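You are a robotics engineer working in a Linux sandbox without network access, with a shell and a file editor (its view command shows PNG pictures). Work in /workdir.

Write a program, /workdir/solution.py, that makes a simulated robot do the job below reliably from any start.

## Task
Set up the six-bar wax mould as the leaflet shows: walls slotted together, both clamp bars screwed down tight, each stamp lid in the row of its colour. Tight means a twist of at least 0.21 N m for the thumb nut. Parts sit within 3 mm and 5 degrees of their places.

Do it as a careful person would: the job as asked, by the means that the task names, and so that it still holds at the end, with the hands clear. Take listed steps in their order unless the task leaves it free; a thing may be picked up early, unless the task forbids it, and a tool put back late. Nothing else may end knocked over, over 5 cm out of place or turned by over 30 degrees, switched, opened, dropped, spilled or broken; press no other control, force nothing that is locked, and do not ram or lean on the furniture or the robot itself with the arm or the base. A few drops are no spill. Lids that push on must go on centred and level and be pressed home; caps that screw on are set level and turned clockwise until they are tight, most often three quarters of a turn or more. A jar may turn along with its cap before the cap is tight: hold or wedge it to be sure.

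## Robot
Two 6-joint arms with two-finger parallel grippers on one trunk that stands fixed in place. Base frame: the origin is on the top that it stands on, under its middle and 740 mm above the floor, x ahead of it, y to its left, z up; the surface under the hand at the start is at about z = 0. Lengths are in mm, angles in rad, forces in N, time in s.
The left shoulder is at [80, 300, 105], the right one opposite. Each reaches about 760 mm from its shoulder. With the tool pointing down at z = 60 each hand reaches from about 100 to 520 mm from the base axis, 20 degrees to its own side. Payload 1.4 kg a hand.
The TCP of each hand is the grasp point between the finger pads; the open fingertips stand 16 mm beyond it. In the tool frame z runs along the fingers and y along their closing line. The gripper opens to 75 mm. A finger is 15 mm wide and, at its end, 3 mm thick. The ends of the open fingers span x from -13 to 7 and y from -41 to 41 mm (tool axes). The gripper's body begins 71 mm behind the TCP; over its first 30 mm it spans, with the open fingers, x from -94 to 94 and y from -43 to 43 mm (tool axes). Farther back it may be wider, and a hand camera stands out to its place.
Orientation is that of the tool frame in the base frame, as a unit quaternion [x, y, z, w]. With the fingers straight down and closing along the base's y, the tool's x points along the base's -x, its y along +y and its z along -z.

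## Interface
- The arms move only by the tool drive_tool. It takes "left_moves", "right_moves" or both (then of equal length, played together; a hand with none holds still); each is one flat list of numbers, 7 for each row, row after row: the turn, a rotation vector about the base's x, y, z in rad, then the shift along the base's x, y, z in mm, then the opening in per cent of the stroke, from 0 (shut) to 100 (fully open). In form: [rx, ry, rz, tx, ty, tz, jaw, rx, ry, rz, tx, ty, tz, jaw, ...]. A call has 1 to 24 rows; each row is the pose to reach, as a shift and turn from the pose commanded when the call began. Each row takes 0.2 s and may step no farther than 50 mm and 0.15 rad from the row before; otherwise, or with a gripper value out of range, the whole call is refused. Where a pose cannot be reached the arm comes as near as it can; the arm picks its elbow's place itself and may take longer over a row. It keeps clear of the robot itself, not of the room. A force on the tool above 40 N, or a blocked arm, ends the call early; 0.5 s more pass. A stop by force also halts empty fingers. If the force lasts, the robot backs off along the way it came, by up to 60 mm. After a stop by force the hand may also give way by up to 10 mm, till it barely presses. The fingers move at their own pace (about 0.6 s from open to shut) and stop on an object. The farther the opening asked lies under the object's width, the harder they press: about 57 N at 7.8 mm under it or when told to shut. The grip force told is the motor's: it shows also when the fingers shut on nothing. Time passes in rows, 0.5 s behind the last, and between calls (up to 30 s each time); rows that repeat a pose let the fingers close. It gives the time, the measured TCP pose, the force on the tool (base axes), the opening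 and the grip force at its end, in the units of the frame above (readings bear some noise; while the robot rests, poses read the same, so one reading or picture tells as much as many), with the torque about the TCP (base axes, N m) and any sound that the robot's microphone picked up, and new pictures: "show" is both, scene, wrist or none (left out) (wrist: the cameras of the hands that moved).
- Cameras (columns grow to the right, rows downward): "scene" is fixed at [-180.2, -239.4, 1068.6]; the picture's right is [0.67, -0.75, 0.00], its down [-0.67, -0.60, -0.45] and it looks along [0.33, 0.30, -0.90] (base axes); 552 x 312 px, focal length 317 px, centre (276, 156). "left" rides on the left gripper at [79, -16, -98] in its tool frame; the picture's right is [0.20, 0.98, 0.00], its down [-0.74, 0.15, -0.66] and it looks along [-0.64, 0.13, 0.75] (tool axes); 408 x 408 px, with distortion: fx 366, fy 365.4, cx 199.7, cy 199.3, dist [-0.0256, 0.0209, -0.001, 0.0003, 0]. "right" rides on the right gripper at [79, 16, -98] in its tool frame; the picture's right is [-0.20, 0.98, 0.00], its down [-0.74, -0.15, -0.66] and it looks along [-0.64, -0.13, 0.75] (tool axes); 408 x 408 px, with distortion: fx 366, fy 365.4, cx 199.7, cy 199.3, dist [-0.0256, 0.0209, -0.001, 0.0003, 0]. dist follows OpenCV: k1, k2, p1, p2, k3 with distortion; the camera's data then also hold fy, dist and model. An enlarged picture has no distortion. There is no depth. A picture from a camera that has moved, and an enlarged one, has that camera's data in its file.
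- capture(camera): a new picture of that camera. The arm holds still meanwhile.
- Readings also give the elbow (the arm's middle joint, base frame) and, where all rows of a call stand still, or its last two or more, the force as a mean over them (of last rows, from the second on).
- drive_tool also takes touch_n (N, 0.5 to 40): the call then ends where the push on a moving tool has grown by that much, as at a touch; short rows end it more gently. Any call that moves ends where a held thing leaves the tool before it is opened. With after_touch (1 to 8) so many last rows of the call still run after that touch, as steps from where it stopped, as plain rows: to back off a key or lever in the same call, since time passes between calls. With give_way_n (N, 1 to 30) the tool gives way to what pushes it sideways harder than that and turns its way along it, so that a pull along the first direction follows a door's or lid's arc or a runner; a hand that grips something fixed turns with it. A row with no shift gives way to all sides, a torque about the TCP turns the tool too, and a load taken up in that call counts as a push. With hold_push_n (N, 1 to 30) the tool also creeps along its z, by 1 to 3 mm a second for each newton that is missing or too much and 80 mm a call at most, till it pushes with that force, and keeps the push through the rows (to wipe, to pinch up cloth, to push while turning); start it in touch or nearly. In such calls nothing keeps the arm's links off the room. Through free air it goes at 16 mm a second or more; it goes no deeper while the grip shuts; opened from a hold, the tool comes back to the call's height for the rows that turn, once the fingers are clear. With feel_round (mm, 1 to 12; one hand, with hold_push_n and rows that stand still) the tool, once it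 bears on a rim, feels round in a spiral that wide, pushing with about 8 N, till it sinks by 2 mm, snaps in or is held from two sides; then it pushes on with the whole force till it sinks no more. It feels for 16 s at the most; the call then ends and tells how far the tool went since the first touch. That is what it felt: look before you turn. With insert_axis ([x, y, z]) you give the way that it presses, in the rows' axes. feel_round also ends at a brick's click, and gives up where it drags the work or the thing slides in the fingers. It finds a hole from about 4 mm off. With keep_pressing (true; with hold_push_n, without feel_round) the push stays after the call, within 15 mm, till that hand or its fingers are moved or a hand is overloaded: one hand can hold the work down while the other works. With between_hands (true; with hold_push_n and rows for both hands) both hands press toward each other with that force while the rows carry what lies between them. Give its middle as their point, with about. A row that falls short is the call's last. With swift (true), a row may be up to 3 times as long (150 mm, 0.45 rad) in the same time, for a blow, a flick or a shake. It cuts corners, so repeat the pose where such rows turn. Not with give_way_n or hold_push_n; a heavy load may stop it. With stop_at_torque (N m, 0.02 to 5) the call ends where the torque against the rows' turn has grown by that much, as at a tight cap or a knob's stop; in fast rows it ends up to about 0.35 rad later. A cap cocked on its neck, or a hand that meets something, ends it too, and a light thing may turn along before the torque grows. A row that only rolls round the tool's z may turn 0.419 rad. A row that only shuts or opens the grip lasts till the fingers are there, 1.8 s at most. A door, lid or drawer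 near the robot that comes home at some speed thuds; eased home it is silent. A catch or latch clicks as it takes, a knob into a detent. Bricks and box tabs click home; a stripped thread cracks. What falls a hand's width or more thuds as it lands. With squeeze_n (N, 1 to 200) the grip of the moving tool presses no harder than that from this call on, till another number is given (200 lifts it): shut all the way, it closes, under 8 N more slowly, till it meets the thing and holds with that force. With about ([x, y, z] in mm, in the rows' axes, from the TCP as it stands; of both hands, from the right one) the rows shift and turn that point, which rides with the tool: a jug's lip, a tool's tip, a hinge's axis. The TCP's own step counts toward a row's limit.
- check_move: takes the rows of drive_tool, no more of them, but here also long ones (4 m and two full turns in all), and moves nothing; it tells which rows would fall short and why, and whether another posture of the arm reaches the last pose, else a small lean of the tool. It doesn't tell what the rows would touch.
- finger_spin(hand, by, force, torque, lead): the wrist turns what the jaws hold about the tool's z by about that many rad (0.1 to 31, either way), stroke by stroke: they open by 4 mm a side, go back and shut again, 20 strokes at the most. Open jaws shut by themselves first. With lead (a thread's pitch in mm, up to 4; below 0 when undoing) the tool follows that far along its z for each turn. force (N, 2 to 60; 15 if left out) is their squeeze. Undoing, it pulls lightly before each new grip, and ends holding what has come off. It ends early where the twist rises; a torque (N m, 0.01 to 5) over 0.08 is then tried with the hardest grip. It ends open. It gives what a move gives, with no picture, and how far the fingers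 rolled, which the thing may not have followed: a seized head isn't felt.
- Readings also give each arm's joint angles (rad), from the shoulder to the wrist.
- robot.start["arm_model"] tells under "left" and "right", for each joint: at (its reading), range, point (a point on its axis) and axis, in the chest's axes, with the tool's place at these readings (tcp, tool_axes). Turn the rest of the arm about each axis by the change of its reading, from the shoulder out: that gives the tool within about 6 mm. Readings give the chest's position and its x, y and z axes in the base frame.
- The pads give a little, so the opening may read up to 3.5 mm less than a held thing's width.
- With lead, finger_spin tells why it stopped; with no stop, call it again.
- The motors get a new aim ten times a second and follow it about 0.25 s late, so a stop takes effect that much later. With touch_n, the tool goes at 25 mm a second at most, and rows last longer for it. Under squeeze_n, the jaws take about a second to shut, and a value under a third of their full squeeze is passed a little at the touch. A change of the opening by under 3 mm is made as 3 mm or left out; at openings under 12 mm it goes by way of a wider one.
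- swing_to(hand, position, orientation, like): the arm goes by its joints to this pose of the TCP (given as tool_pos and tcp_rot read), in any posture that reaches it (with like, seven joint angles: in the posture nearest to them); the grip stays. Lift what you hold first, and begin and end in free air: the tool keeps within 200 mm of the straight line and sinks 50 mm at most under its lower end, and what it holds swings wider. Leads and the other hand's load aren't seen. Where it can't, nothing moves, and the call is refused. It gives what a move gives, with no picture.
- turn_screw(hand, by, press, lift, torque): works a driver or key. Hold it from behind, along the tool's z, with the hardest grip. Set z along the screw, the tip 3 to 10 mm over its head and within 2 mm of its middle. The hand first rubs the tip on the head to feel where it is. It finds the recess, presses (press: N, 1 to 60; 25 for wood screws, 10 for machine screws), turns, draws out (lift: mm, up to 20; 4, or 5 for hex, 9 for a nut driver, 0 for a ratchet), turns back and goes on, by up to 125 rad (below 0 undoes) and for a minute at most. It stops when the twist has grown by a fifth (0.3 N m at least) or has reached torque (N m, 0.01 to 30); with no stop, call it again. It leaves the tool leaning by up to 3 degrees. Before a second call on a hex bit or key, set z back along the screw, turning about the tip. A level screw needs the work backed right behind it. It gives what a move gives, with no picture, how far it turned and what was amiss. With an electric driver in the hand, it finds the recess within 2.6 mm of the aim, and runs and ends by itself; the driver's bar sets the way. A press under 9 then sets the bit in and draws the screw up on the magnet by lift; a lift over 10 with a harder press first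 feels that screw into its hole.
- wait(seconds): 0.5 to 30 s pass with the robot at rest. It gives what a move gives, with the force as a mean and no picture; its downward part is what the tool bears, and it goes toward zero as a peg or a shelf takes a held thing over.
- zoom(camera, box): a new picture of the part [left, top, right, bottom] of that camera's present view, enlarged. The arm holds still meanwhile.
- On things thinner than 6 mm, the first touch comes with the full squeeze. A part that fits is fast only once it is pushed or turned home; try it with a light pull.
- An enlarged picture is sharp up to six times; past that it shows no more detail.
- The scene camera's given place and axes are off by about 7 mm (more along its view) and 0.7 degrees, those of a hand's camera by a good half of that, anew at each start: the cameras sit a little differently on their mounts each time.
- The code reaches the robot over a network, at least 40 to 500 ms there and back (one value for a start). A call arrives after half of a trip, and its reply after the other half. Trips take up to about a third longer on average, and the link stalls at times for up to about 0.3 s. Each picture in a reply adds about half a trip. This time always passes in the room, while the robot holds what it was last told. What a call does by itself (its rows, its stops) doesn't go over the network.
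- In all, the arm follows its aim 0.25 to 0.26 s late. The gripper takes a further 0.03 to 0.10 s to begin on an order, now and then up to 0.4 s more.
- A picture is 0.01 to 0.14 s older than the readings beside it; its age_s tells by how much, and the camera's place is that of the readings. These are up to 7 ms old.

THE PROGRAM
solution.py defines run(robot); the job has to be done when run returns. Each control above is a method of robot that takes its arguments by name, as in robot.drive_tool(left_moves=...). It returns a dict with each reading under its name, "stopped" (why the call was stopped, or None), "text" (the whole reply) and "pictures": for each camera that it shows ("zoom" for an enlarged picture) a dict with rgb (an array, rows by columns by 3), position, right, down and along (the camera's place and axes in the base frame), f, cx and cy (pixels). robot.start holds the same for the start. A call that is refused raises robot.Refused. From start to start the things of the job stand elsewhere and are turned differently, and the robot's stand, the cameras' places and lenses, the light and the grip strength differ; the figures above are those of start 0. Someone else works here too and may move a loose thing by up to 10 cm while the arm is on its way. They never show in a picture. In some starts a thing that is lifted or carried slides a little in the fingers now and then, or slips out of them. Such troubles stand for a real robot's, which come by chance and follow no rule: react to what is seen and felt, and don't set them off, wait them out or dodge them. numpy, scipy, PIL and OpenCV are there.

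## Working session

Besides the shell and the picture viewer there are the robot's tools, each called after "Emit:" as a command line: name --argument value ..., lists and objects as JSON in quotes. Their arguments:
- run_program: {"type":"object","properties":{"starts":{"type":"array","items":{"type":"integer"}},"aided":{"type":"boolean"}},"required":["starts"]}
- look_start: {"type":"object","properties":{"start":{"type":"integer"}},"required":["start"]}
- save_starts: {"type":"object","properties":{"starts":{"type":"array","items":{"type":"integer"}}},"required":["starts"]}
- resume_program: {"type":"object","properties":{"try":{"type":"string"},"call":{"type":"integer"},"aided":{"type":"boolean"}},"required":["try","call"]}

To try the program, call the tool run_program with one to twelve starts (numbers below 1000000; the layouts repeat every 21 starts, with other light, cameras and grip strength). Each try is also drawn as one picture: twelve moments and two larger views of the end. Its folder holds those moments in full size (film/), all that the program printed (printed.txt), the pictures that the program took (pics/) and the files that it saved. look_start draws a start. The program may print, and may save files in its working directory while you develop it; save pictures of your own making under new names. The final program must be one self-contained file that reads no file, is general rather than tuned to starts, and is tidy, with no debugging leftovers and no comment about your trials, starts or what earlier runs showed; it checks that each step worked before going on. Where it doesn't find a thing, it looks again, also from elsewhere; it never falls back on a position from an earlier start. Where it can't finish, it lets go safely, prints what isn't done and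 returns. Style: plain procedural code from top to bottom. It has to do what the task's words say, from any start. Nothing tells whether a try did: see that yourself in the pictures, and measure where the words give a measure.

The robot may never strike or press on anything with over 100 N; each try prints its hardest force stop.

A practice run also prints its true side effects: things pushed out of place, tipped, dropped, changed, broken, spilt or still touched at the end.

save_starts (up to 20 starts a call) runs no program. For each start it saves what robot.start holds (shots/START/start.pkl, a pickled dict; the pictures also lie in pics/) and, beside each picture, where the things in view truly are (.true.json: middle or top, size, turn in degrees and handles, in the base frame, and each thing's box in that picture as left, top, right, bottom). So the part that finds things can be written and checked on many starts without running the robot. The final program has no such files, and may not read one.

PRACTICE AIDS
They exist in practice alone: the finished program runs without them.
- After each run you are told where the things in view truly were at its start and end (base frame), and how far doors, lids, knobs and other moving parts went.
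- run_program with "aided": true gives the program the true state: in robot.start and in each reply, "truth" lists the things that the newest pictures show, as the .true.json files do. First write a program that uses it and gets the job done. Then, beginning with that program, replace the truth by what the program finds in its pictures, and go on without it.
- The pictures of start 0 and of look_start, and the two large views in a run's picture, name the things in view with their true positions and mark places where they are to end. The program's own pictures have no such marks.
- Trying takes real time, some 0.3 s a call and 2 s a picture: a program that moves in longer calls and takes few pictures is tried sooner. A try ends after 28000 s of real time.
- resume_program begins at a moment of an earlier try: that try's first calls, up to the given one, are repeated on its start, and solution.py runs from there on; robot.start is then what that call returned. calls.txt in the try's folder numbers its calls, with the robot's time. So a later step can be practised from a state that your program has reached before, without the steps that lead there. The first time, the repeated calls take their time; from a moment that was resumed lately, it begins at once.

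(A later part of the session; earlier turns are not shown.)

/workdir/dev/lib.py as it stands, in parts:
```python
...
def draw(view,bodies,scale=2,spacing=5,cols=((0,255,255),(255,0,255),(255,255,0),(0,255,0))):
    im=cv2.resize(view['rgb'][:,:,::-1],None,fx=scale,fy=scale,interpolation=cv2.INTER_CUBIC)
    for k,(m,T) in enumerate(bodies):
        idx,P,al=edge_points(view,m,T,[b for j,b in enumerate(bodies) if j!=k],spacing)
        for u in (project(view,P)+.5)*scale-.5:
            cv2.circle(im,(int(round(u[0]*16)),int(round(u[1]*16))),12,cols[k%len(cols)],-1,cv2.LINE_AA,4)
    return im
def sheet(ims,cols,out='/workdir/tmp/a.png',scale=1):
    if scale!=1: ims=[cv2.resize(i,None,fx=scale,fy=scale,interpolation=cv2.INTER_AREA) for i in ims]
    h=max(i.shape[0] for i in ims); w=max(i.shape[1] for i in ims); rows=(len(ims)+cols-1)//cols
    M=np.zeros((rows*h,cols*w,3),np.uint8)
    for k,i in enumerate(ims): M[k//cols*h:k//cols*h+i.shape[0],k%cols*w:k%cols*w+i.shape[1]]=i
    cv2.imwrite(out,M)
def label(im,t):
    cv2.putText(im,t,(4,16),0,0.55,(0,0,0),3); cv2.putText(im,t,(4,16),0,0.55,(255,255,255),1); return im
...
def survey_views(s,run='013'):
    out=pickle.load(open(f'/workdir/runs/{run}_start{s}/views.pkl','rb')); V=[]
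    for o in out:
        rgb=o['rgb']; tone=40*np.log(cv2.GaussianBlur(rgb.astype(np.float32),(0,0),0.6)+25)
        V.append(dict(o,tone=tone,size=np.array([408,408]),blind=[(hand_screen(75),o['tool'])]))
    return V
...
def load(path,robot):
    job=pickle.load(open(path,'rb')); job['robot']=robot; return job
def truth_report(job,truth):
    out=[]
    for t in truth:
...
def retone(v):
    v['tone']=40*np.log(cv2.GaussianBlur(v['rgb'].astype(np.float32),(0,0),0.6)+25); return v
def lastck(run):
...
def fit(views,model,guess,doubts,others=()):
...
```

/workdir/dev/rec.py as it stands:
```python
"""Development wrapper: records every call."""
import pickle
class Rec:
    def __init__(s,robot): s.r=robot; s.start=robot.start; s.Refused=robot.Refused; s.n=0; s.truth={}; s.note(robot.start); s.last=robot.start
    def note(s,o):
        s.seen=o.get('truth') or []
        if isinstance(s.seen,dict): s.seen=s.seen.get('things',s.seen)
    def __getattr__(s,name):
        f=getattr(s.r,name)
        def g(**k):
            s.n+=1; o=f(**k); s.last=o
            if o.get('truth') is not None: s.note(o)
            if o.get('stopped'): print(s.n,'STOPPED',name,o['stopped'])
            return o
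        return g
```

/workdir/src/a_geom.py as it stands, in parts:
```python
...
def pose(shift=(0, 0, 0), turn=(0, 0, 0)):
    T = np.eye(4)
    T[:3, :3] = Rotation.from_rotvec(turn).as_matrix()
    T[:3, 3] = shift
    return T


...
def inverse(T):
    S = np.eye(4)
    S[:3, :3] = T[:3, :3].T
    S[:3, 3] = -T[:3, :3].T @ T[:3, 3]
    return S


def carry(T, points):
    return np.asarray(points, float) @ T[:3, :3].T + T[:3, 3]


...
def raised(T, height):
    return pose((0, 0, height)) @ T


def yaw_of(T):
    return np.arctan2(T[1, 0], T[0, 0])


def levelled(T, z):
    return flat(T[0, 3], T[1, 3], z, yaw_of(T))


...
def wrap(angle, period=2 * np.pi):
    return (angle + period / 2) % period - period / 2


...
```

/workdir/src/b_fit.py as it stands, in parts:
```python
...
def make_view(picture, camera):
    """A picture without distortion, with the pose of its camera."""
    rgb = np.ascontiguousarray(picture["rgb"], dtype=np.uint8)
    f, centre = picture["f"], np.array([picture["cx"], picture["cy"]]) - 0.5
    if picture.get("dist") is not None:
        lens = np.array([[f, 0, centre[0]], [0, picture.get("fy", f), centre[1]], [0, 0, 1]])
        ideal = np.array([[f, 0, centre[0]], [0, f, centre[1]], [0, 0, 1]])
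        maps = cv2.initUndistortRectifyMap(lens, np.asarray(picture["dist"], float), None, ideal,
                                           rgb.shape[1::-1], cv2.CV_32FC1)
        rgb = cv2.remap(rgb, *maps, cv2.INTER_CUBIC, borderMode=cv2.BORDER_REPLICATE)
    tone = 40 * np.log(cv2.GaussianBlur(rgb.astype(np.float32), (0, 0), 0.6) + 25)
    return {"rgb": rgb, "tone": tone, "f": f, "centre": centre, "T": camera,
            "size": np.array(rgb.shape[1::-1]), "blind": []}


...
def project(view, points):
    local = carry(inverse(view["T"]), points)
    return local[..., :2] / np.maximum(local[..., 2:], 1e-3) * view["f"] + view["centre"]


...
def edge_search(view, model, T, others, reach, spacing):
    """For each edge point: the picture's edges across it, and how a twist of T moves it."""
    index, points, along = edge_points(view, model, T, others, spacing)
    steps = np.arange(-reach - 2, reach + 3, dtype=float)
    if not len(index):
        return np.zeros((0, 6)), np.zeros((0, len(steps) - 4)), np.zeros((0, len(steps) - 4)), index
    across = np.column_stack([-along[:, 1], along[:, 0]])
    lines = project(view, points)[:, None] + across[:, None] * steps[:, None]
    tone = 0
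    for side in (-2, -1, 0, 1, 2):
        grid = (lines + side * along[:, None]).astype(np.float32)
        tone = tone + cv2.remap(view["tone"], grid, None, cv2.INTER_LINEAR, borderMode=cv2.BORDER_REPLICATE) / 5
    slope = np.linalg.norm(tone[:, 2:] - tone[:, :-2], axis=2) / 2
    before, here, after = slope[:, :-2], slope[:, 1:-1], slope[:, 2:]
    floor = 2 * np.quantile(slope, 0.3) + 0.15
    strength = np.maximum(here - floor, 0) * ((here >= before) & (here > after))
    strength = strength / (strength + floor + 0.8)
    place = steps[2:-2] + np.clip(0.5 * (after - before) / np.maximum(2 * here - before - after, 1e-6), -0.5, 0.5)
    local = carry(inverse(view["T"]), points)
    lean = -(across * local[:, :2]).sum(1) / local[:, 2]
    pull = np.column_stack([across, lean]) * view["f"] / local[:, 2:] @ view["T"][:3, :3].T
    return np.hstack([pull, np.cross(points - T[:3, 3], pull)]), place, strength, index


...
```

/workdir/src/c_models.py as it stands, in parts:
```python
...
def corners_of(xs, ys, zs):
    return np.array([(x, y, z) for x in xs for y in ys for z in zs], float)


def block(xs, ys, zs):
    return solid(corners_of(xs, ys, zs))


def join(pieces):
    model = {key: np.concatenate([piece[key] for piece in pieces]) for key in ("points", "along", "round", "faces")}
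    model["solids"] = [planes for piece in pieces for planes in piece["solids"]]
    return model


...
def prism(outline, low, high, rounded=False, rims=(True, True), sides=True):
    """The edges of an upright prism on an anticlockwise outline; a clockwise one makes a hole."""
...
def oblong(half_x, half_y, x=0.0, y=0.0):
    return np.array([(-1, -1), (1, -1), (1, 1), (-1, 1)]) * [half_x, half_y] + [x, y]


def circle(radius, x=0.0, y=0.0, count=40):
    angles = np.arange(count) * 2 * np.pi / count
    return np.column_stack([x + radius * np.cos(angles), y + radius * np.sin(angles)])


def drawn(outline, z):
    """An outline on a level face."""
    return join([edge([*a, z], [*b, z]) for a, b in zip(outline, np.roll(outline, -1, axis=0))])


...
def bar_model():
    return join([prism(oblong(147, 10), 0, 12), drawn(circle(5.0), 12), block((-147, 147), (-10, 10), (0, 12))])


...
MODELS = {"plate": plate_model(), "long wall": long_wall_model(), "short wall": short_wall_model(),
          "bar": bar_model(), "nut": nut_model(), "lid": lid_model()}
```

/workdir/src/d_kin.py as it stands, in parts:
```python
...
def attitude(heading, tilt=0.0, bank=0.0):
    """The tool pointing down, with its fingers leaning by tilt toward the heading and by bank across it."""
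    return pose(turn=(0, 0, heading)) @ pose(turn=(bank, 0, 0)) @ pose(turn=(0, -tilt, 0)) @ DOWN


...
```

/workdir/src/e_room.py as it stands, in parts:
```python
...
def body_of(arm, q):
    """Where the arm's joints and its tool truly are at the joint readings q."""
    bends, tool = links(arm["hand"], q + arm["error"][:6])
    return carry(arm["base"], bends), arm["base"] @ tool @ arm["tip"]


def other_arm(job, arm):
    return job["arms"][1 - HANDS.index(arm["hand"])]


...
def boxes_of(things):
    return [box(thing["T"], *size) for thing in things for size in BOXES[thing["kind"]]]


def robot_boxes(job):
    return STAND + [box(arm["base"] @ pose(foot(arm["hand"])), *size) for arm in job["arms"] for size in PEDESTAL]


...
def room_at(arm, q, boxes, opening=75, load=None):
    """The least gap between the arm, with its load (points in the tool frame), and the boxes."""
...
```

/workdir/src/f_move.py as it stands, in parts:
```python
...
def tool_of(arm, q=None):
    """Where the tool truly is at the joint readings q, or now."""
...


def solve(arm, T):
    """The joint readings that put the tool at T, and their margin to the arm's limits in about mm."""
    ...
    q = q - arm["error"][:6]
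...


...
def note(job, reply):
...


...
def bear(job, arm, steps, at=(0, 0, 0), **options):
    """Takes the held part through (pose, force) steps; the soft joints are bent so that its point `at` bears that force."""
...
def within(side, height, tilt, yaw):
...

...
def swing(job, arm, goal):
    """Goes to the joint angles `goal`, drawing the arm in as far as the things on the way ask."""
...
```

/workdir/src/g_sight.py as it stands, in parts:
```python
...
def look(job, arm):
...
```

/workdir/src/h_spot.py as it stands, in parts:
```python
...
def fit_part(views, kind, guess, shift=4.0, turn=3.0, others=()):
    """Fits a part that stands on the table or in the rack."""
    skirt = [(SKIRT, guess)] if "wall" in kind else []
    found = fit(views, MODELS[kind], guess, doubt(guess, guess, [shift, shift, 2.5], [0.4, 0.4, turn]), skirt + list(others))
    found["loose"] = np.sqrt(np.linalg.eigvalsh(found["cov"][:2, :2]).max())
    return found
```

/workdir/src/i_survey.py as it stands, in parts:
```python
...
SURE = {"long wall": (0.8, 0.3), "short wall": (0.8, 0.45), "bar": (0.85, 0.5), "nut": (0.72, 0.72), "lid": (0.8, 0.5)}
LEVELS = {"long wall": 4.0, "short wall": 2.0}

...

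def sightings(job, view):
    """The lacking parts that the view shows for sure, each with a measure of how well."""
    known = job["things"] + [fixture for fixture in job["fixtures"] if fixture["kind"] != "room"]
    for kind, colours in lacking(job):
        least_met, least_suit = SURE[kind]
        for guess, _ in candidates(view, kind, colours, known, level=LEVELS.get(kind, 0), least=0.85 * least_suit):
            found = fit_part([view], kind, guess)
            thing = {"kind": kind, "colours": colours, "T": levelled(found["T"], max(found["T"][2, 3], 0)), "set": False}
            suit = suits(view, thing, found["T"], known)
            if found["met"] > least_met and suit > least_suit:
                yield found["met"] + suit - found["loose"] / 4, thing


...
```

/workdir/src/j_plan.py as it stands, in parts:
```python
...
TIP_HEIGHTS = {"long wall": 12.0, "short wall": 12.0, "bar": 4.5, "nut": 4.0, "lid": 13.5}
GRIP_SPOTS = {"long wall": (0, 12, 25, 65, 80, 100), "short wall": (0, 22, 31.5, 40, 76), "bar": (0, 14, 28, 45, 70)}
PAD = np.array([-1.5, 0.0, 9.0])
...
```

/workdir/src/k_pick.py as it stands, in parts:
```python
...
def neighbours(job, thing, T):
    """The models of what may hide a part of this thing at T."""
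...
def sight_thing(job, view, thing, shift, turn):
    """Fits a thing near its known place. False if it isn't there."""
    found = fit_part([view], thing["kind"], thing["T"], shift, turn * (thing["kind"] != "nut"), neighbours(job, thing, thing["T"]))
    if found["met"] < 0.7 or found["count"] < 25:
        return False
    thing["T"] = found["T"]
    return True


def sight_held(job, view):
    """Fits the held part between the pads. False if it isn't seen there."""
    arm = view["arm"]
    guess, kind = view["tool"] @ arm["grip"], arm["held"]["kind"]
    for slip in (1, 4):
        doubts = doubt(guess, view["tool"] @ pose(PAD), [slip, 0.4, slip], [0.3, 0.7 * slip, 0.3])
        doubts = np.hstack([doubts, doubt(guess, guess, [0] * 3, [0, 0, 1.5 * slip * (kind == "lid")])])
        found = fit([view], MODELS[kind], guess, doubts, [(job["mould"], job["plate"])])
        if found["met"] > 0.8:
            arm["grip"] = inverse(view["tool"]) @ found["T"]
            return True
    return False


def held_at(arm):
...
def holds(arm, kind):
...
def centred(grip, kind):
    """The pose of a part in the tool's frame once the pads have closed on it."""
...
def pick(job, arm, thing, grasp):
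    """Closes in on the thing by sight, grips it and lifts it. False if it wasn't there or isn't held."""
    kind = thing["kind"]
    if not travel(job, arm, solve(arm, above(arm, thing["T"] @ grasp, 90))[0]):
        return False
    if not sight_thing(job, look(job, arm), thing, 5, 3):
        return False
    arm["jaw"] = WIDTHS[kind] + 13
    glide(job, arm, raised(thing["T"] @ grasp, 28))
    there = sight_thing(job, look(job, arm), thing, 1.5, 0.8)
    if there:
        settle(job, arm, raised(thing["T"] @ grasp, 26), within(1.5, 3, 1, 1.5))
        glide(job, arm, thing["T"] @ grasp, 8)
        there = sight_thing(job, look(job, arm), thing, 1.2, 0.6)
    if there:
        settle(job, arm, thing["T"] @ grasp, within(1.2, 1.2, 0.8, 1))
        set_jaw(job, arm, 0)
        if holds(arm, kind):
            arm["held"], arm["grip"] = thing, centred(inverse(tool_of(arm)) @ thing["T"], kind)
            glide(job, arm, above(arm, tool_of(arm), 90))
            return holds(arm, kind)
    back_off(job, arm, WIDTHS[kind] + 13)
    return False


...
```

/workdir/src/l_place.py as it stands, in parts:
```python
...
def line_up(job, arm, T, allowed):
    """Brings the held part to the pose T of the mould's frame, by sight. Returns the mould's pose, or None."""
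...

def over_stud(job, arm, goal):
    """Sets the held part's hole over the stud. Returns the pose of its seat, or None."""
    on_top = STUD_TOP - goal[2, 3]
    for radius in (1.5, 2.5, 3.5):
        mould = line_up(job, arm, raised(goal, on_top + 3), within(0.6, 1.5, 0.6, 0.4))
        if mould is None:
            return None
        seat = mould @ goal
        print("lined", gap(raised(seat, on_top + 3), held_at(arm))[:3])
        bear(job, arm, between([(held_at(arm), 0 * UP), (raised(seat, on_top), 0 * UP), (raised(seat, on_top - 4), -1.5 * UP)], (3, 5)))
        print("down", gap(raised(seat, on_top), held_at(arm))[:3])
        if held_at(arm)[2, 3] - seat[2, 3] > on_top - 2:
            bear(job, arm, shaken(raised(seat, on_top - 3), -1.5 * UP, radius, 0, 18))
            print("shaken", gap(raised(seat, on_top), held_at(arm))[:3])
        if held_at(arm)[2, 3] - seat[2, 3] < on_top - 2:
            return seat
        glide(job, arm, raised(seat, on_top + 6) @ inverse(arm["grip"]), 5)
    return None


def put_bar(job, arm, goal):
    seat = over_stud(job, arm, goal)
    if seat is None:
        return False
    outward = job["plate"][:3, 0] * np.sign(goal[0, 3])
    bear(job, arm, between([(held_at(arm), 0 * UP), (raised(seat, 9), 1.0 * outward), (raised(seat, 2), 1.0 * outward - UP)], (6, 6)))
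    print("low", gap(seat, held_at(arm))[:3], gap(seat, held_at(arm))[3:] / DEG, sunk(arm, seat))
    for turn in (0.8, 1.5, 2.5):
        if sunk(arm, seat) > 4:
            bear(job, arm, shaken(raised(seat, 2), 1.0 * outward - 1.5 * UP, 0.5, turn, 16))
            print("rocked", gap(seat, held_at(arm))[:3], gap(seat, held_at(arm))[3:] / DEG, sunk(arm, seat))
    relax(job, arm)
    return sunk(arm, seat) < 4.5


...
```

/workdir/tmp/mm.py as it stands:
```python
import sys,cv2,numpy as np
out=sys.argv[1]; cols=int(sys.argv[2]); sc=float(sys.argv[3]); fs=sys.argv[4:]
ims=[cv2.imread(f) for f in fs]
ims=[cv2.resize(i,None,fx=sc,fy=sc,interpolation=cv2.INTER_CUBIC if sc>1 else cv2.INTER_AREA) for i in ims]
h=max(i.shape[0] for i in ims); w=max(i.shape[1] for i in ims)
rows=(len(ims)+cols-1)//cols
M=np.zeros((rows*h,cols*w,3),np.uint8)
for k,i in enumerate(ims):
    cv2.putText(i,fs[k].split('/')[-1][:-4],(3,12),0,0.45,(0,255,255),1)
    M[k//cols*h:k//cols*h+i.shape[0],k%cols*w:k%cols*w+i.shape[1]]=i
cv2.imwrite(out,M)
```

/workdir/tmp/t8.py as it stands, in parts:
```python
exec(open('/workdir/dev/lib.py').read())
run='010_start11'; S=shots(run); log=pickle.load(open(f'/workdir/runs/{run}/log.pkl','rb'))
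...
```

View /workdir/tmp/a.png

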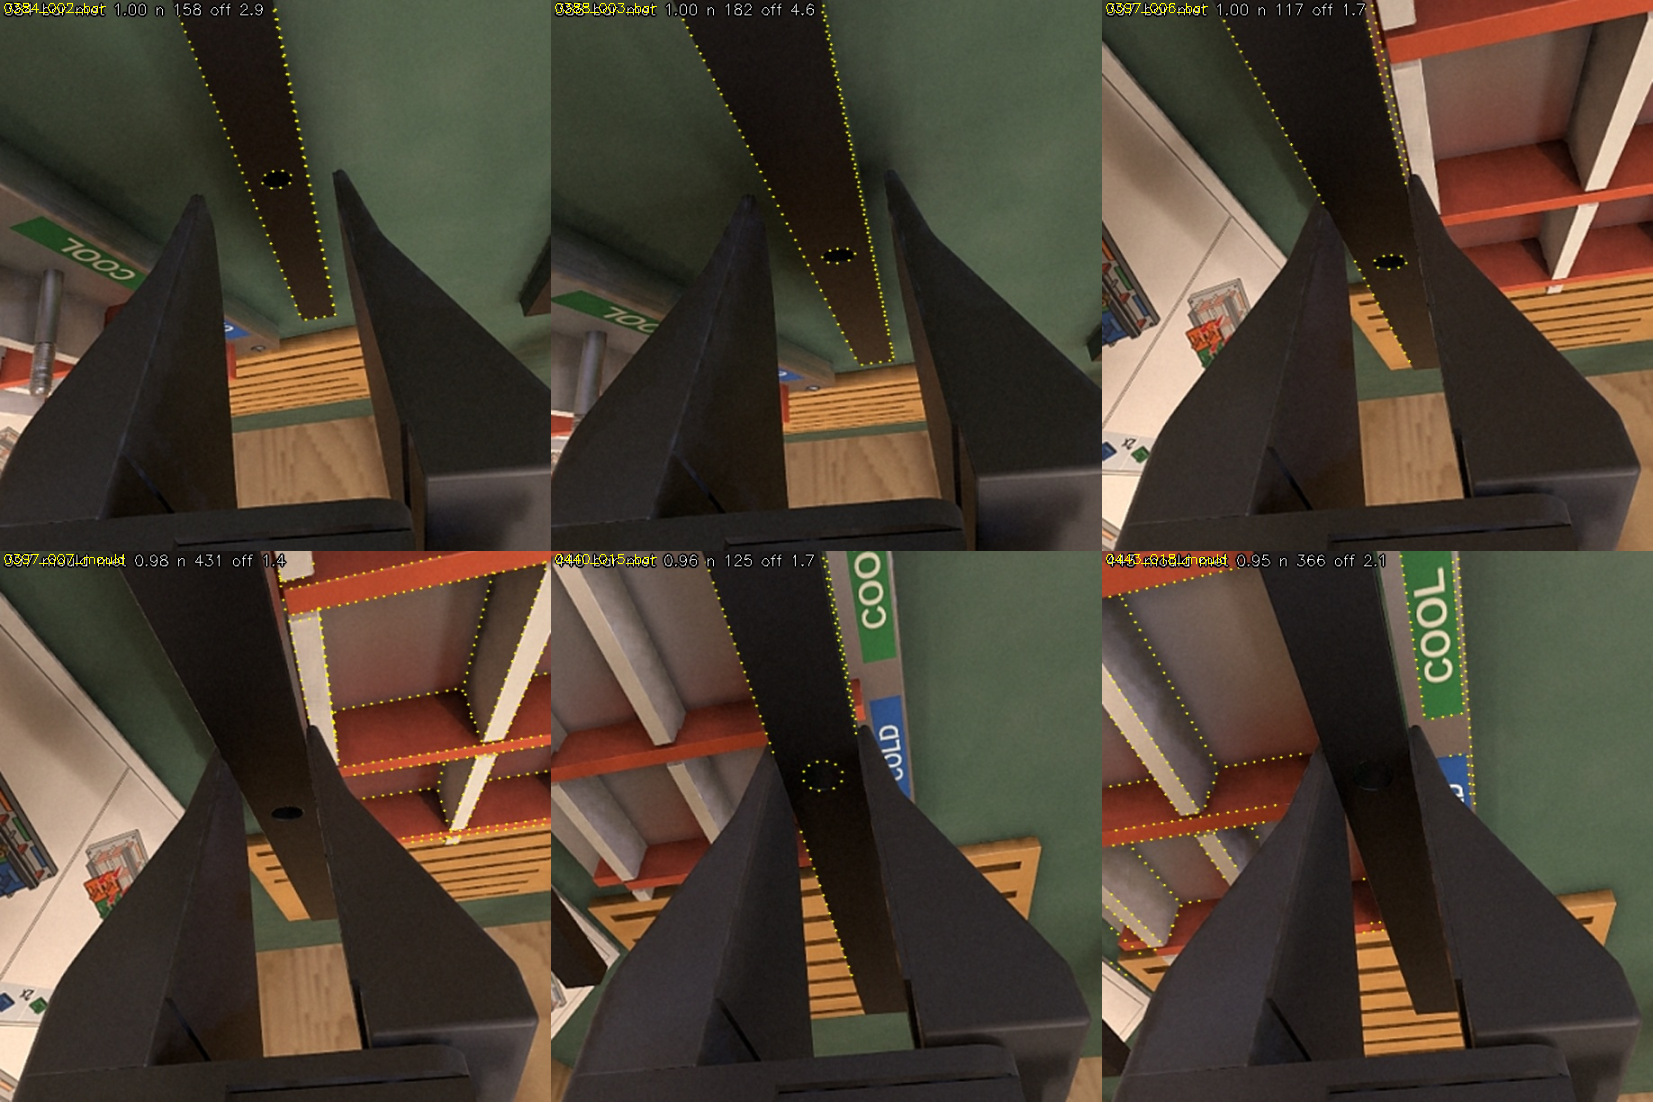

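```bash
cd /workdir; cp src/b_fit.py tmp/b_fit_log.py; python3 - <<'E'
s=open('src/b_fit.py').read()
s=s.replace('''    tone = 40 * np.log(cv2.GaussianBlur(rgb.astype(np.float32), (0, 0), 0.6) + 25)
''','''    tone = cv2.GaussianBlur(rgb.astype(np.float32), (0, 0), 0.6)
''')
s=s.replace('''    slope = np.linalg.norm(tone[:, 2:] - tone[:, :-2], axis=2) / 2
    before, here, after = slope[:, :-2], slope[:, 1:-1], slope[:, 2:]
    floor = 2 * np.quantile(slope, 0.3) + 0.15
    strength = np.maximum(here - floor, 0) * ((here >= before) & (here > after))
''','''    rise = (tone[:, 2:] - tone[:, :-2]) / 2
    slope, contrast = np.linalg.norm(rise, axis=2), np.linalg.norm(40 * rise / (tone[:, 1:-1] + 25), axis=2)
    before, here, after = slope[:, :-2], slope[:, 1:-1], slope[:, 2:]
    floor = 2 * np.quantile(contrast, 0.3) + 0.15
    strength = np.maximum(contrast[:, 1:-1] - floor, 0) * ((here >= before) & (here > after))
''')
open('src/b_fit.py','w').write(s)
s=open('src/c_models.py').read()
s=s.replace('''    return join([prism(oblong(147, 10), 0, 12), drawn(circle(5.0), 12), block((-147, 147), (-10, 10), (0, 12))])''','''    edges = prism(oblong(147, 10), 0, 12)
    edges["round"][:] = True
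    return join([edges, drawn(circle(5.0), 12), block((-147, 147), (-10, 10), (0, 12))])''')
open('src/c_models.py','w').write(s)
s=open('dev/lib.py').read()
s=s.replace("40*np.log(cv2.GaussianBlur(v['rgb'].astype(np.float32),(0,0),0.6)+25)","cv2.GaussianBlur(v['rgb'].astype(np.float32),(0,0),0.6)").replace("40*np.log(cv2.GaussianBlur(rgb.astype(np.float32),(0,0),0.6)+25)","cv2.GaussianBlur(rgb.astype(np.float32),(0,0),0.6)")
open('dev/lib.py','w').write(s)
E
cat > tmp/t36.py <<'E'
import sys; sys.path.insert(0,'dev')
from lib import *
for f in sorted(glob.glob(f'runs/{sys.argv[1]}/fits/*.pkl')):
    d=pickle.load(open(f,'rb')); v=retone(d['view']); name=d['model'] if isinstance(d['model'],str) else 'mould'
    M=MODELS[name] if name!='mould' else d['model']
    r=fit([v],M,d['guess'],d['doubts'],d['others']); g=gap(d['guess'],r['T']); h=gap(d['r']['T'],r['T'])
    print(f[-12:-8],name,'met %.2f>%.2f off %.1f>%.1f'%(d['r']['met'],r['met'],d['r']['off'],r['off']),'vs old',h[:3],h[3:]/DEG,'sd',np.sqrt(np.diag(r['cov']))[:3])
E
python3 tmp/t36.py 018_start11
```

```text
0381 bar met 0.98>1.00 off 1.5>1.4 vs old [-0.03 -0.13  0.21] [0.03 0.1  0.02] sd [0.37 1.07 1.16]
0384 bar met 1.00>1.00 off 2.9>2.2 vs old [ 0.35  1.01 -0.74] [0.34 0.69 0.09] sd [0.24 0.73 0.47]
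0388 bar met 1.00>1.00 off 4.6>2.1 vs old [ 0.46  1.44 -0.8 ] [0.63 1.45 0.16] sd [0.19 0.6  0.25]
0394 bar met 1.00>1.00 off 3.6>2.1 vs old [ 0.11 -0.58  0.14] [-0.67 -0.8  -0.31] sd [0.14 0.7  0.35]
0394 mould met 0.98>0.98 off 1.6>1.6 vs old [-0.01  0.01 -0.02] [-0.01 -0.01 -0.01] sd [0.12 0.25 0.18]
0397 bar met 1.00>1.00 off 1.7>0.9 vs old [ 0.08 -0.37  0.04] [-0.35 -0.46 -0.17] sd [0.15 0.7  0.35]
0397 mould met 0.98>0.98 off 1.4>1.4 vs old [ 0.05 -0.1   0.05] [-0.01 -0.05 -0.03] sd [0.08 0.2  0.14]
0407 bar met 0.99>0.99 off 1.4>0.9 vs old [ 0.02 -0.23  0.14] [-0.22 -0.35 -0.12] sd [0.15 0.69 0.34]
0407 mould met 0.98>0.98 off 1.2>1.2 vs old [ 0.04 -0.08  0.04] [-0.   -0.06 -0.06] sd [0.08 0.21 0.15]
0414 bar met 0.99>0.97 off 0.8>0.6 vs old [ 0.04 -0.14  0.08] [-0.11 -0.18 -0.08] sd [0.16 0.69 0.35]
0414 mould met 0.98>0.97 off 1.5>1.4 vs old [ 0.03 -0.04  0.02] [ 0.   -0.05 -0.04] sd [0.08 0.22 0.16]
0424 bar met 0.98>0.98 off 1.0>0.9 vs old [0.13 0.12 0.  ] [0.04 0.15 0.1 ] sd [0.19 0.59 1.14]
0427 bar met 1.00>1.00 off 3.2>3.0 vs old [ 0.16  0.44 -0.58] [0.21 0.39 0.08] sd [0.14 0.47 0.64]
0431 bar met 1.00>1.00 off 4.3>2.5 vs old [ 0.34  0.95 -1.39] [0.28 1.24 0.06] sd [0.12 0.39 0.43]
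0440 bar met 0.96>0.99 off 1.7>2.1 vs old [-0.07 -0.29  0.37] [-0.04  0.06 -0.03] sd [0.1  0.37 0.41]
0440 mould met 0.91>0.91 off 1.1>1.1 vs old [-0.01 -0.01 -0.02] [-0.    0.02 -0.01] sd [0.08 0.16 0.2 ]
0443 bar met 0.93>0.98 off 0.5>0.7 vs old [-0.12 -0.41  0.45] [0.06 0.13 0.02] sd [0.1  0.37 0.41]
0443 mould met 0.95>0.95 off 2.1>2.1 vs old [-0.   -0.06 -0.  ] [0.02 0.02 0.02] sd [0.06 0.13 0.15]
0453 bar met 0.89>0.95 off 0.5>0.4 vs old [-0.04 -0.11  0.24] [0.13 0.1  0.02] sd [0.1  0.39 0.42]
0453 mould met 0.97>0.97 off 0.9>0.9 vs old [ 0.   -0.02 -0.05] [0.03 0.04 0.02] sd [0.06 0.13 0.14]
```

```bash
cd /workdir; python3 - <<'E'
s=open('src/l_place.py').read()
a=s.index('def over_stud('); b=s.index('def put_bar(')
s=s[:a]+'''def over_stud(job, arm, goal, depth):
    """Dabs the held part on the stud, each time at the likeliest spot left, till its hole takes the stud.

    Returns the pose of the part's seat, or None.
    """
    on_top = STUD_TOP - goal[2, 3]
    mould = line_up(job, arm, raised(goal, on_top + 3), within(0.6, 1.5, 0.6, 0.4))
    if mould is None:
        return None
    top = raised(mould @ goal, on_top)
    spots = corners_of(np.arange(-4, 4.1, 0.4), np.arange(-4, 4.1, 0.4), (0,))
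    close = np.linalg.norm(spots[:, None] - spots, axis=2) < 1
    chance, bias = np.exp(-0.5 * (spots ** 2).sum(1) / 1.3 ** 2), np.zeros(3)
    for _ in range(30):
        wanted = spots[np.argmax(close @ chance)]
        bear(job, arm, [(pose(wanted - bias + height * UP) @ top, 0 * UP) for height in (2, 3, 3, 2, 1, 0, -2, -4, -7, -7)])
        landed = gap(top, held_at(arm))[:3]
        print("dab", wanted[:2], landed)
        if not holds(arm, arm["held"]["kind"]):
            return None
        if landed[2] < -depth:
            return pose(landed * [0.5, 0.5, 0]) @ mould @ goal
        chance = chance * (1 - 0.85 * np.exp(-0.5 * ((spots - landed)[:, :2] ** 2).sum(1) / 0.8 ** 2))
        bias += 0.6 * (landed - wanted) * [1, 1, 0]
    return None


'''+s[b:]
s=s.replace("seat = over_stud(job, arm, goal)","seat = over_stud(job, arm, goal, 3.5)")
open('src/l_place.py','w').write(s)
s=open('src/k_pick.py').read()
s=s.replace('''    found = fit_part([view], thing["kind"], thing["T"], shift, turn * (thing["kind"] != "nut"), neighbours(job, thing, thing["T"]))''','''    guess = levelled(thing["T"], thing["level"])
    found = fit_part([view], thing["kind"], guess, shift, turn * (thing["kind"] != "nut"), neighbours(job, thing, guess))''')
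s=s.replace('''    guess, kind = view["tool"] @ arm["grip"], arm["held"]["kind"]
''','''    kind = arm["held"]["kind"]
    guess = view["tool"] @ centred(arm["grip"], kind)
''')
s=s.replace('''        if holds(arm, kind):
            arm["held"], arm["grip"] = thing''','''        if holds(arm, kind):
            print("opening", arm["opening"], gap(thing["T"] @ grasp, tool_of(arm))[:3])
            arm["held"], arm["grip"] = thing''')
open('src/k_pick.py','w').write(s)
s=open('src/h_spot.py').read()
s=s.replace("[shift, shift, 2.5], [0.4, 0.4, turn]","[shift, shift, min(shift, 2.5)], [0.35, 0.35, turn]")
open('src/h_spot.py','w').write(s)
s=open('src/j_plan.py').read()
s=s.replace('"bar": (0, 14, 28, 45, 70)','"bar": (0, 7, 14, 45, 80)')
open('src/j_plan.py','w').write(s)
s=open('src/i_survey.py').read()
s=s.replace('''            thing = {"kind": kind, "colours": colours, "T": levelled(found["T"], max(found["T"][2, 3], 0)), "set": False}''','''            level = RACK_FLOOR * ("wall" in kind and in_rack(job, found["T"]))
            thing = {"kind": kind, "colours": colours, "T": levelled(found["T"], level), "level": level, "set": False}''')
s=s.replace('''def sightings(job''','''def in_rack(job, T):
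    x, y, _ = carry(inverse(job["plate"]), T[:3, 3])
    return abs(x + 24) < 40 and 195 < y < 445 and abs(wrap(yaw_of(T) - yaw_of(job["plate"]), np.pi)) < 3 * DEG


def sightings(job''')
s=s.replace('LEVELS = {"long wall": 4.0, "short wall": 2.0}','RACK_FLOOR = 4.0').replace('level=LEVELS.get(kind, 0)','level=RACK_FLOOR / 2 * ("wall" in kind)')
open('src/i_survey.py','w').write(s)
s=open('dev/lib.py').read()
s=s.replace("job['robot']=robot; return job","job['robot']=robot\n    for t in job['things']: t.setdefault('level',4.*('wall' in t['kind'] and in_rack(job,t['T'])))\n    return job")
open('dev/lib.py','w').write(s)
E
```

```text
(no output)
```

Emit:
resume_program --try "017_start11" --call 376 --aided true

```text
start 11: the program ran to its end; ended at 817 s after 93 calls; force stops 0; side effects: none; picture: runs/019_start11/film.png
truly, at the start (base frame, mm): long mould wall middle [376.0, 212.0, 21.0], turned 0.0 degrees; long mould wall middle [376.0, 248.0, 21.0], turned 0.0 degrees; long mould wall middle [376.0, 284.0, 21.0], turned 0.0 degrees; short mould wall middle [346.0, 503.0, 14.0], turned -144.0 degrees; short mould wall middle [376.0, 356.0, 18.0], turned 0.0 degrees; short mould wall middle [376.0, 392.0, 18.0], turned 0.0 degrees; short mould wall middle [376.0, 428.0, 18.0], turned 0.0 degrees; clamp bar middle [109.0, 67.0, 6.0], turned -98.0 degrees; clamp bar middle [221.0, -10.0, 6.0], turned -103.0 degrees; stamp lid middle [498.0, -257.0, 16.0], turned -98.0 degrees; stamp lid middle [244.0, -432.0, 16.0], turned 156.0 degrees; stamp lid middle [486.0, -500.0, 16.0], turned -20.0 degrees; stamp lid middle [254.0, -243.0, 16.0], turned 14.0 degrees; stamp lid middle [407.0, -236.0, 16.0], turned -82.0 degrees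; stamp lid middle [368.0, -369.0, 16.0], turned -42.0 degrees; thumb nut middle [116.0, -184.0, 9.0], turned 134.0 degrees
truly, at the end (base frame, mm): long mould wall middle [464.0, 0.0, 27.0], turned -90.0 degrees; long mould wall middle [338.0, 0.0, 27.0], turned -90.0 degrees; long mould wall middle [401.0, 0.0, 27.0], turned -90.0 degrees; short mould wall middle [401.0, 135.0, 30.0], turned 180.0 degrees; short mould wall middle [401.0, -44.0, 30.0], turned 0.0 degrees; short mould wall middle [401.0, 46.0, 30.0], turned 0.0 degrees; clamp bar middle [323.0, 0.0, 44.0], turned -90.0 degrees; clamp bar middle [536.0, -14.0, 6.0], turned -87.0 degrees; stamp lid middle [498.0, -257.0, 16.0], turned -98.0 degrees; stamp lid middle [244.0, -432.0, 16.0], turned 156.0 degrees; stamp lid middle [486.0, -500.0, 16.0], turned -20.0 degrees; stamp lid middle [254.0, -243.0, 16.0], turned 14.0 degrees; stamp lid middle [407.0, -236.0, 16.0], turned -82.0 degrees; stamp lid middle [368.0, -369.0, 16.0], turned -42.0 degrees; thumb nut middle [116.0, -184.0, 9.0], turned 134.0 degrees; leaflet middle [655.0, 65.0, 133.0], turned -90.0 degrees
bar [78.  0.] cost 3.0 right spot -20 tilt 30 call 376
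opening 19.6 [-0.65 -0.77  0.34]
dab [-0. -0.] [ 1.59  0.1  -1.53]
dab [-0.4 -0. ] [ 0.57  2.12 -1.2 ]
dab [-0.4 -0. ] [ 0.6  -1.25 -1.51]
dab [-0.4 -0. ] [-1.59 -0.7  -2.4 ]
dab [-0.4  0.4] [-0.14  0.12 -2.21]
dab [-0.8  0.8] [ 0.53  0.5  -2.04]
dab [-1.2  1.2] [-1.74  0.41 -1.96]
dab [-0.4 -1.6] [-0.58 -3.5  -2.63]
dab [-0.8  1.6] [-0.43  2.34 -2.62]
dab [-0.4 -1.6] [-0.17 -0.82 -1.55]
dab [-1.2  1.2] [-0.66  1.5  -1.99]
dab [ 1.6 -1.2] [ 0.87 -1.11 -2.2 ]
dab [2.  1.2] [ 1.58  2.3  -1.61]
dab [-1.2 -1.6] [-0.33 -3.01 -2.38]
dab [-1.2 -1.6] [-2.1  -1.05 -2.35]
dab [2.  0.4] [ 1.62  1.08 -1.27]
dab [ 2.4 -0.8] [ 3.22 -2.22 -1.62]
dab [-2.   1.2] [-1.19  1.49 -1.63]
dab [ 2.4 -0.8] [ 1.68 -0.33 -2.19]
dab [-0.8 -1.6] [-1.06 -1.21 -1.79]
dab [ 1.6 -2. ] [ 1.23 -2.04 -0.9 ]
dab [-2.4  0.8] [-1.92  0.35 -1.8 ]
dab [ 2.8 -0. ] [ 3.49 -0.79 -2.82]
dab [2.8 0.8] [ 2.54  1.64 -1.78]
dab [-2.4  1.6] [-2.41  0.81 -1.56]
dab [-1.2 -2. ] [-1.12 -1.22 -2.41]
dab [-2.   2.4] [-1.31  1.85 -2.04]
dab [ 2.4 -0.4] [ 2.59 -1.29 -1.91]
dab [-2.  -2.4] [-3.26 -1.57 -2.25]
dab [0.4 0.8] [ 0.19 -0.13 -2.37]
 -> False []
failed
bar [-78.   0.] cost 1.0 right spot -9 tilt 5 call 436
opening 19.7 [-0.53 -1.27  0.35]
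dab [-0. -0.] [ 0.15  0.49 -3.63]
low [-0.65  1.36  8.25] [ 0.76 -0.13  0.09] 10.212982644977735
rocked [-1.28  0.71  5.77] [ 0.51 -0.06 -0.04] 7.072970886165585
rocked [-1.78  1.44  6.01] [ 0.55 -0.08 -0.03] 7.437525730513471
rocked [-1.56  1.25  6.24] [ 0.8  -0.1  -0.36] 8.305656344415283
 -> False [([323.0, 0.0, 44.0], -90.0, 0)]
failed
```

```bash
cd /workdir; tail -14 runs/019_start11/calls.txt; tail -7 runs/019_start11/fits.txt; head -9 runs/019_start11/fits.txt
cat >> dev/lib.py <<'E'
def peek(job,arm,target,dist=260,slope=45,boxes=((0,0,408,408),(140,110,270,240)),name='peek',bearing=None,extra=()):
    """debug: look at target with this arm without parking the other"""
    o=other_arm(job,arm); bends,tool=body_of(o,o['q'])
    B=robot_boxes(job)+boxes_of(job['things']+job['fixtures'])+[rod(a,b,45) for a,b in zip(bends,bends[1:])]+[box(tool,(-94,112),(-85,85),(-170,16))]
    best=None
    for d,sl,be,ro in product((dist,dist+60,dist+120),(slope,slope+10,slope+25),range(0,360,15),range(-120,121,30)):
        cam=pose(target)@attitude(be*DEG,(90-sl)*DEG)@pose(turn=(0,0,(90+ro)*DEG))@pose((0,0,-d),(-0.15,0,0))
        q,sp=solve(arm,cam@inverse(arm['mount']))
        c=(d-dist)/60+(sl-slope)/10+(0 if bearing is None else abs(wrap((be-bearing)*DEG))*3)+abs(ro)/200
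        if sp>0 and (best is None or c<best[0]) and room_at(arm,q,B)>25: best=c,q
    swing(job,arm,best[1]); v=look(job,arm); u=project(v,np.array([target]))[0]
    ims=[v['rgb'][:,:,::-1]]
    for half in extra or (110,45):
        b=[int(x) for x in np.r_[np.clip(u-half,0,408-2*half),np.clip(u-half,0,408-2*half)+2*half]]
        ims.append(job['robot'].zoom(camera=arm['hand'],box=b)['pictures']['zoom']['rgb'][:,:,::-1])
    sheet([cv2.resize(np.ascontiguousarray(i),(540,540)) for i in ims],3,out=name+'.png'); return v
def resync(job,start):
    note(job,start)
    for a in job['arms']: a['aim']=a['q']
E
```

```text
456 787.1 s capture
457 789.4 s drive_tool
458 790.5 s wait
459 790.6 s capture
460 792.0 s drive_tool
461 794.6 s drive_tool
462 797.7 s drive_tool
463 801.9 s drive_tool
464 806.2 s drive_tool
465 810.4 s drive_tool
466 811.6 s drive_tool
467 812.8 s drive_tool
468 815.3 s drive_tool
469 816.5 s drive_tool
439 bar met 0.93 n 108 off 1.2 [-2.08  0.39  2.79] [-0.04  0.04  0.09]
442 bar met 0.98 n 140 off 2.2 [-0.4   1.31 -1.02] [ 0.51 -0.44 -0.16]
446 bar met 1.00 n 145 off 2.4 [ 0.21  0.94 -2.35] [-0.34 -0.19 -0.07]
456 bar met 0.98 n 95 off 1.9 [ 0.24 -1.26  1.14] [-0.44  0.06  0.01]
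456 mould met 0.94 n 438 off 1.5 [-1.22  0.27 -1.22] [ 0.18 -0.03 -0.05]
459 bar met 1.00 n 95 off 0.8 [ 0.28  0.07 -0.07] [-0.27 -0.06 -0.02]
459 mould met 0.98 n 399 off 1.6 [-1.14  1.2  -0.17] [ 0.23 -0.11  0.18]
381 bar met 0.95 n 63 off 1.4 [ 0.4   4.71 -0.4 ] [ 0.28 -0.22  0.07]
384 bar met 1.00 n 104 off 3.4 [ 0.57  2.05 -2.81] [ 0.72 -0.49  0.08]
388 bar met 0.97 n 123 off 4.2 [ 2.24  1.41 -3.14] [ 0.73 -0.41 -0.24]
395 bar met 1.00 n 90 off 3.1 [ 1.08  0.54 -0.07] [ 0.23 -0.21  0.32]
395 mould met 0.97 n 373 off 1.4 [ 0.29  1.59 -0.13] [ 0.5  -0.1  -0.01]
398 bar met 1.00 n 88 off 3.1 [ 1.11  0.24 -0.09] [-0.02 -0.21  0.32]
398 mould met 0.97 n 357 off 1.4 [-0.18  0.44 -0.52] [ 0.39  0.03 -0.05]
439 bar met 0.93 n 108 off 1.2 [-2.08  0.39  2.79] [-0.04  0.04  0.09]
442 bar met 0.98 n 140 off 2.2 [-0.4   1.31 -1.02] [ 0.51 -0.44 -0.16]
```

```bash
cd /workdir; cat > solution.py <<'E'
import sys; sys.path.insert(0,'/workdir/dev')
from lib import *
from rec import Rec
import time
def run(robot):
    robot=Rec(robot); robot.n=463; job=load('/workdir/runs/019_start11/ck_436.pkl',robot); resync(job,robot.start)
    print([(x['centre'],x['yaw'],x['tilt']) for x in robot.seen if 'bar' in x['name']])
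    L=job['arms'][0]
    peek(job,L,carry(job['plate'],(-78,0,48)),220,25,name='p1',bearing=-70)
    print([(x['centre'],x['yaw'],x['tilt']) for x in robot.seen if 'bar' in x['name']])
    peek(job,L,carry(job['plate'],(-72,130,46)),220,70,name='p2',bearing=-90)
E
cat > tmp/t37.py <<'E'
import sys; sys.path.insert(0,'dev')
from lib import *
ims=[]
for f in sys.argv[1:]:
    d=pickle.load(open(f,'rb')); v=retone(d['view']); name=d['model'] if isinstance(d['model'],str) else 'mould'
    M=MODELS[name] if name!='mould' else d['model']
    v['rgb']=(255*(v['rgb']/255.)**.55).astype(np.uint8)
    im=draw(v,[(M,d['r']['T'])],scale=3,spacing=9)
    ims.append(label(im[:900,330:870].copy(),f[-12:]))
sheet(ims,3)
E
python3 tmp/t37.py runs/019_start11/fits/0388*.pkl runs/019_start11/fits/0398_006.pkl runs/019_start11/fits/0459_013.pkl
```

```text
(no output)
```

View /workdir/tmp/a.png

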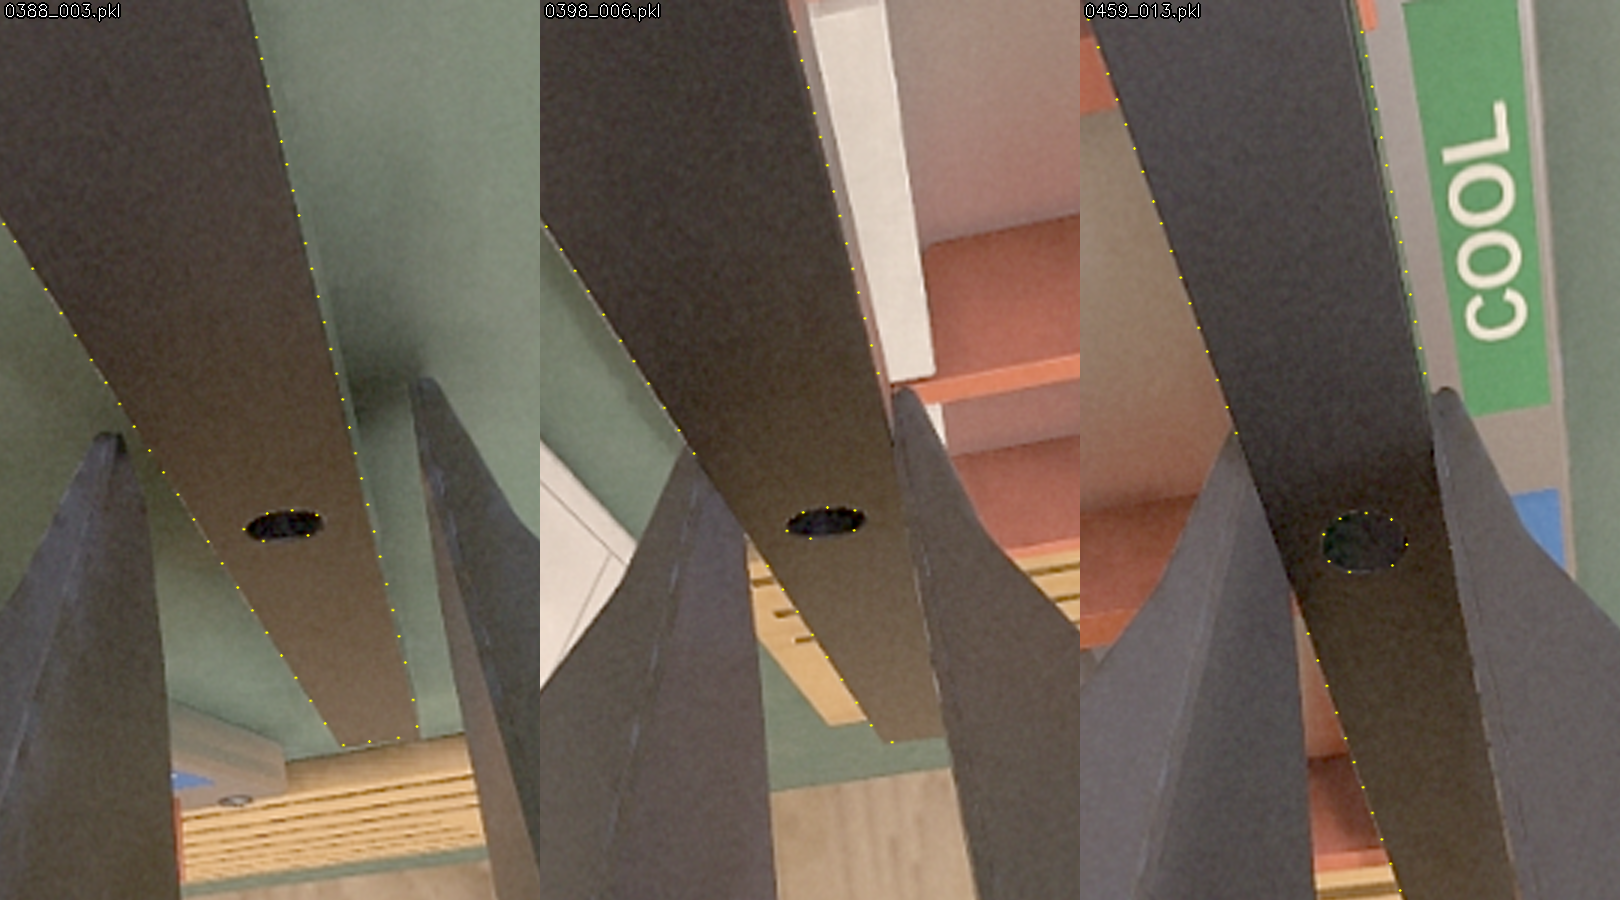

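Emit:
resume_program --try "019_start11" --call 463 --aided true

```text
start 11: the program ran to its end; ended at 816 s after 10 calls; force stops 0; side effects: cast bar is still touched; picture: runs/020_start11/film.png
truly, at the start (base frame, mm): long mould wall middle [376.0, 212.0, 21.0], turned 0.0 degrees; long mould wall middle [376.0, 248.0, 21.0], turned 0.0 degrees; long mould wall middle [376.0, 284.0, 21.0], turned 0.0 degrees; short mould wall middle [346.0, 503.0, 14.0], turned -144.0 degrees; short mould wall middle [376.0, 356.0, 18.0], turned 0.0 degrees; short mould wall middle [376.0, 392.0, 18.0], turned 0.0 degrees; short mould wall middle [376.0, 428.0, 18.0], turned 0.0 degrees; clamp bar middle [109.0, 67.0, 6.0], turned -98.0 degrees; clamp bar middle [221.0, -10.0, 6.0], turned -103.0 degrees; stamp lid middle [498.0, -257.0, 16.0], turned -98.0 degrees; stamp lid middle [244.0, -432.0, 16.0], turned 156.0 degrees; stamp lid middle [486.0, -500.0, 16.0], turned -20.0 degrees; stamp lid middle [254.0, -243.0, 16.0], turned 14.0 degrees; stamp lid middle [407.0, -236.0, 16.0], turned -82.0 degrees; stamp lid middle [368.0, -369.0, 16.0], turned -42.0 degrees; thumb nut middle [116.0, -184.0, 9.0], turned 134.0 degrees
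truly, at the end (base frame, mm): long mould wall middle [464.0, 0.0, 27.0], turned -90.0 degrees; long mould wall middle [338.0, 0.0, 27.0], turned -90.0 degrees; long mould wall middle [401.0, 0.0, 27.0], turned -90.0 degrees; short mould wall middle [401.0, 135.0, 30.0], turned 180.0 degrees; short mould wall middle [401.0, -44.0, 30.0], turned 0.0 degrees; short mould wall middle [401.0, 46.0, 30.0], turned 0.0 degrees; short mould wall middle [401.0, -135.0, 30.0], turned 0.0 degrees; clamp bar middle [323.0, -1.0, 52.0], turned -90.0 degrees; clamp bar middle [536.0, -14.0, 6.0], turned -87.0 degrees; stamp lid middle [498.0, -257.0, 16.0], turned -98.0 degrees; stamp lid middle [244.0, -432.0, 16.0], turned 156.0 degrees; stamp lid middle [486.0, -500.0, 16.0], turned -20.0 degrees; stamp lid middle [254.0, -243.0, 16.0], turned 14.0 degrees; stamp lid middle [407.0, -236.0, 16.0], turned -82.0 degrees; stamp lid middle [368.0, -369.0, 16.0], turned -42.0 degrees; thumb nut middle [116.0, -184.0, 9.0], turned 134.0 degrees
[([323.0, -1.0, 52.0], -90.0, 1), ([536.0, -14.0, 6.0], -87.0, 180)]
[([323.0, -1.0, 52.0], -90.0, 1), ([536.0, -14.0, 6.0], -87.0, 180)]
```

```bash
cd /workdir; python3 tmp/mm.py tmp/a.png 1 1 runs/020_start11/p1.png runs/020_start11/p2.png
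```

```text
(no output)
```

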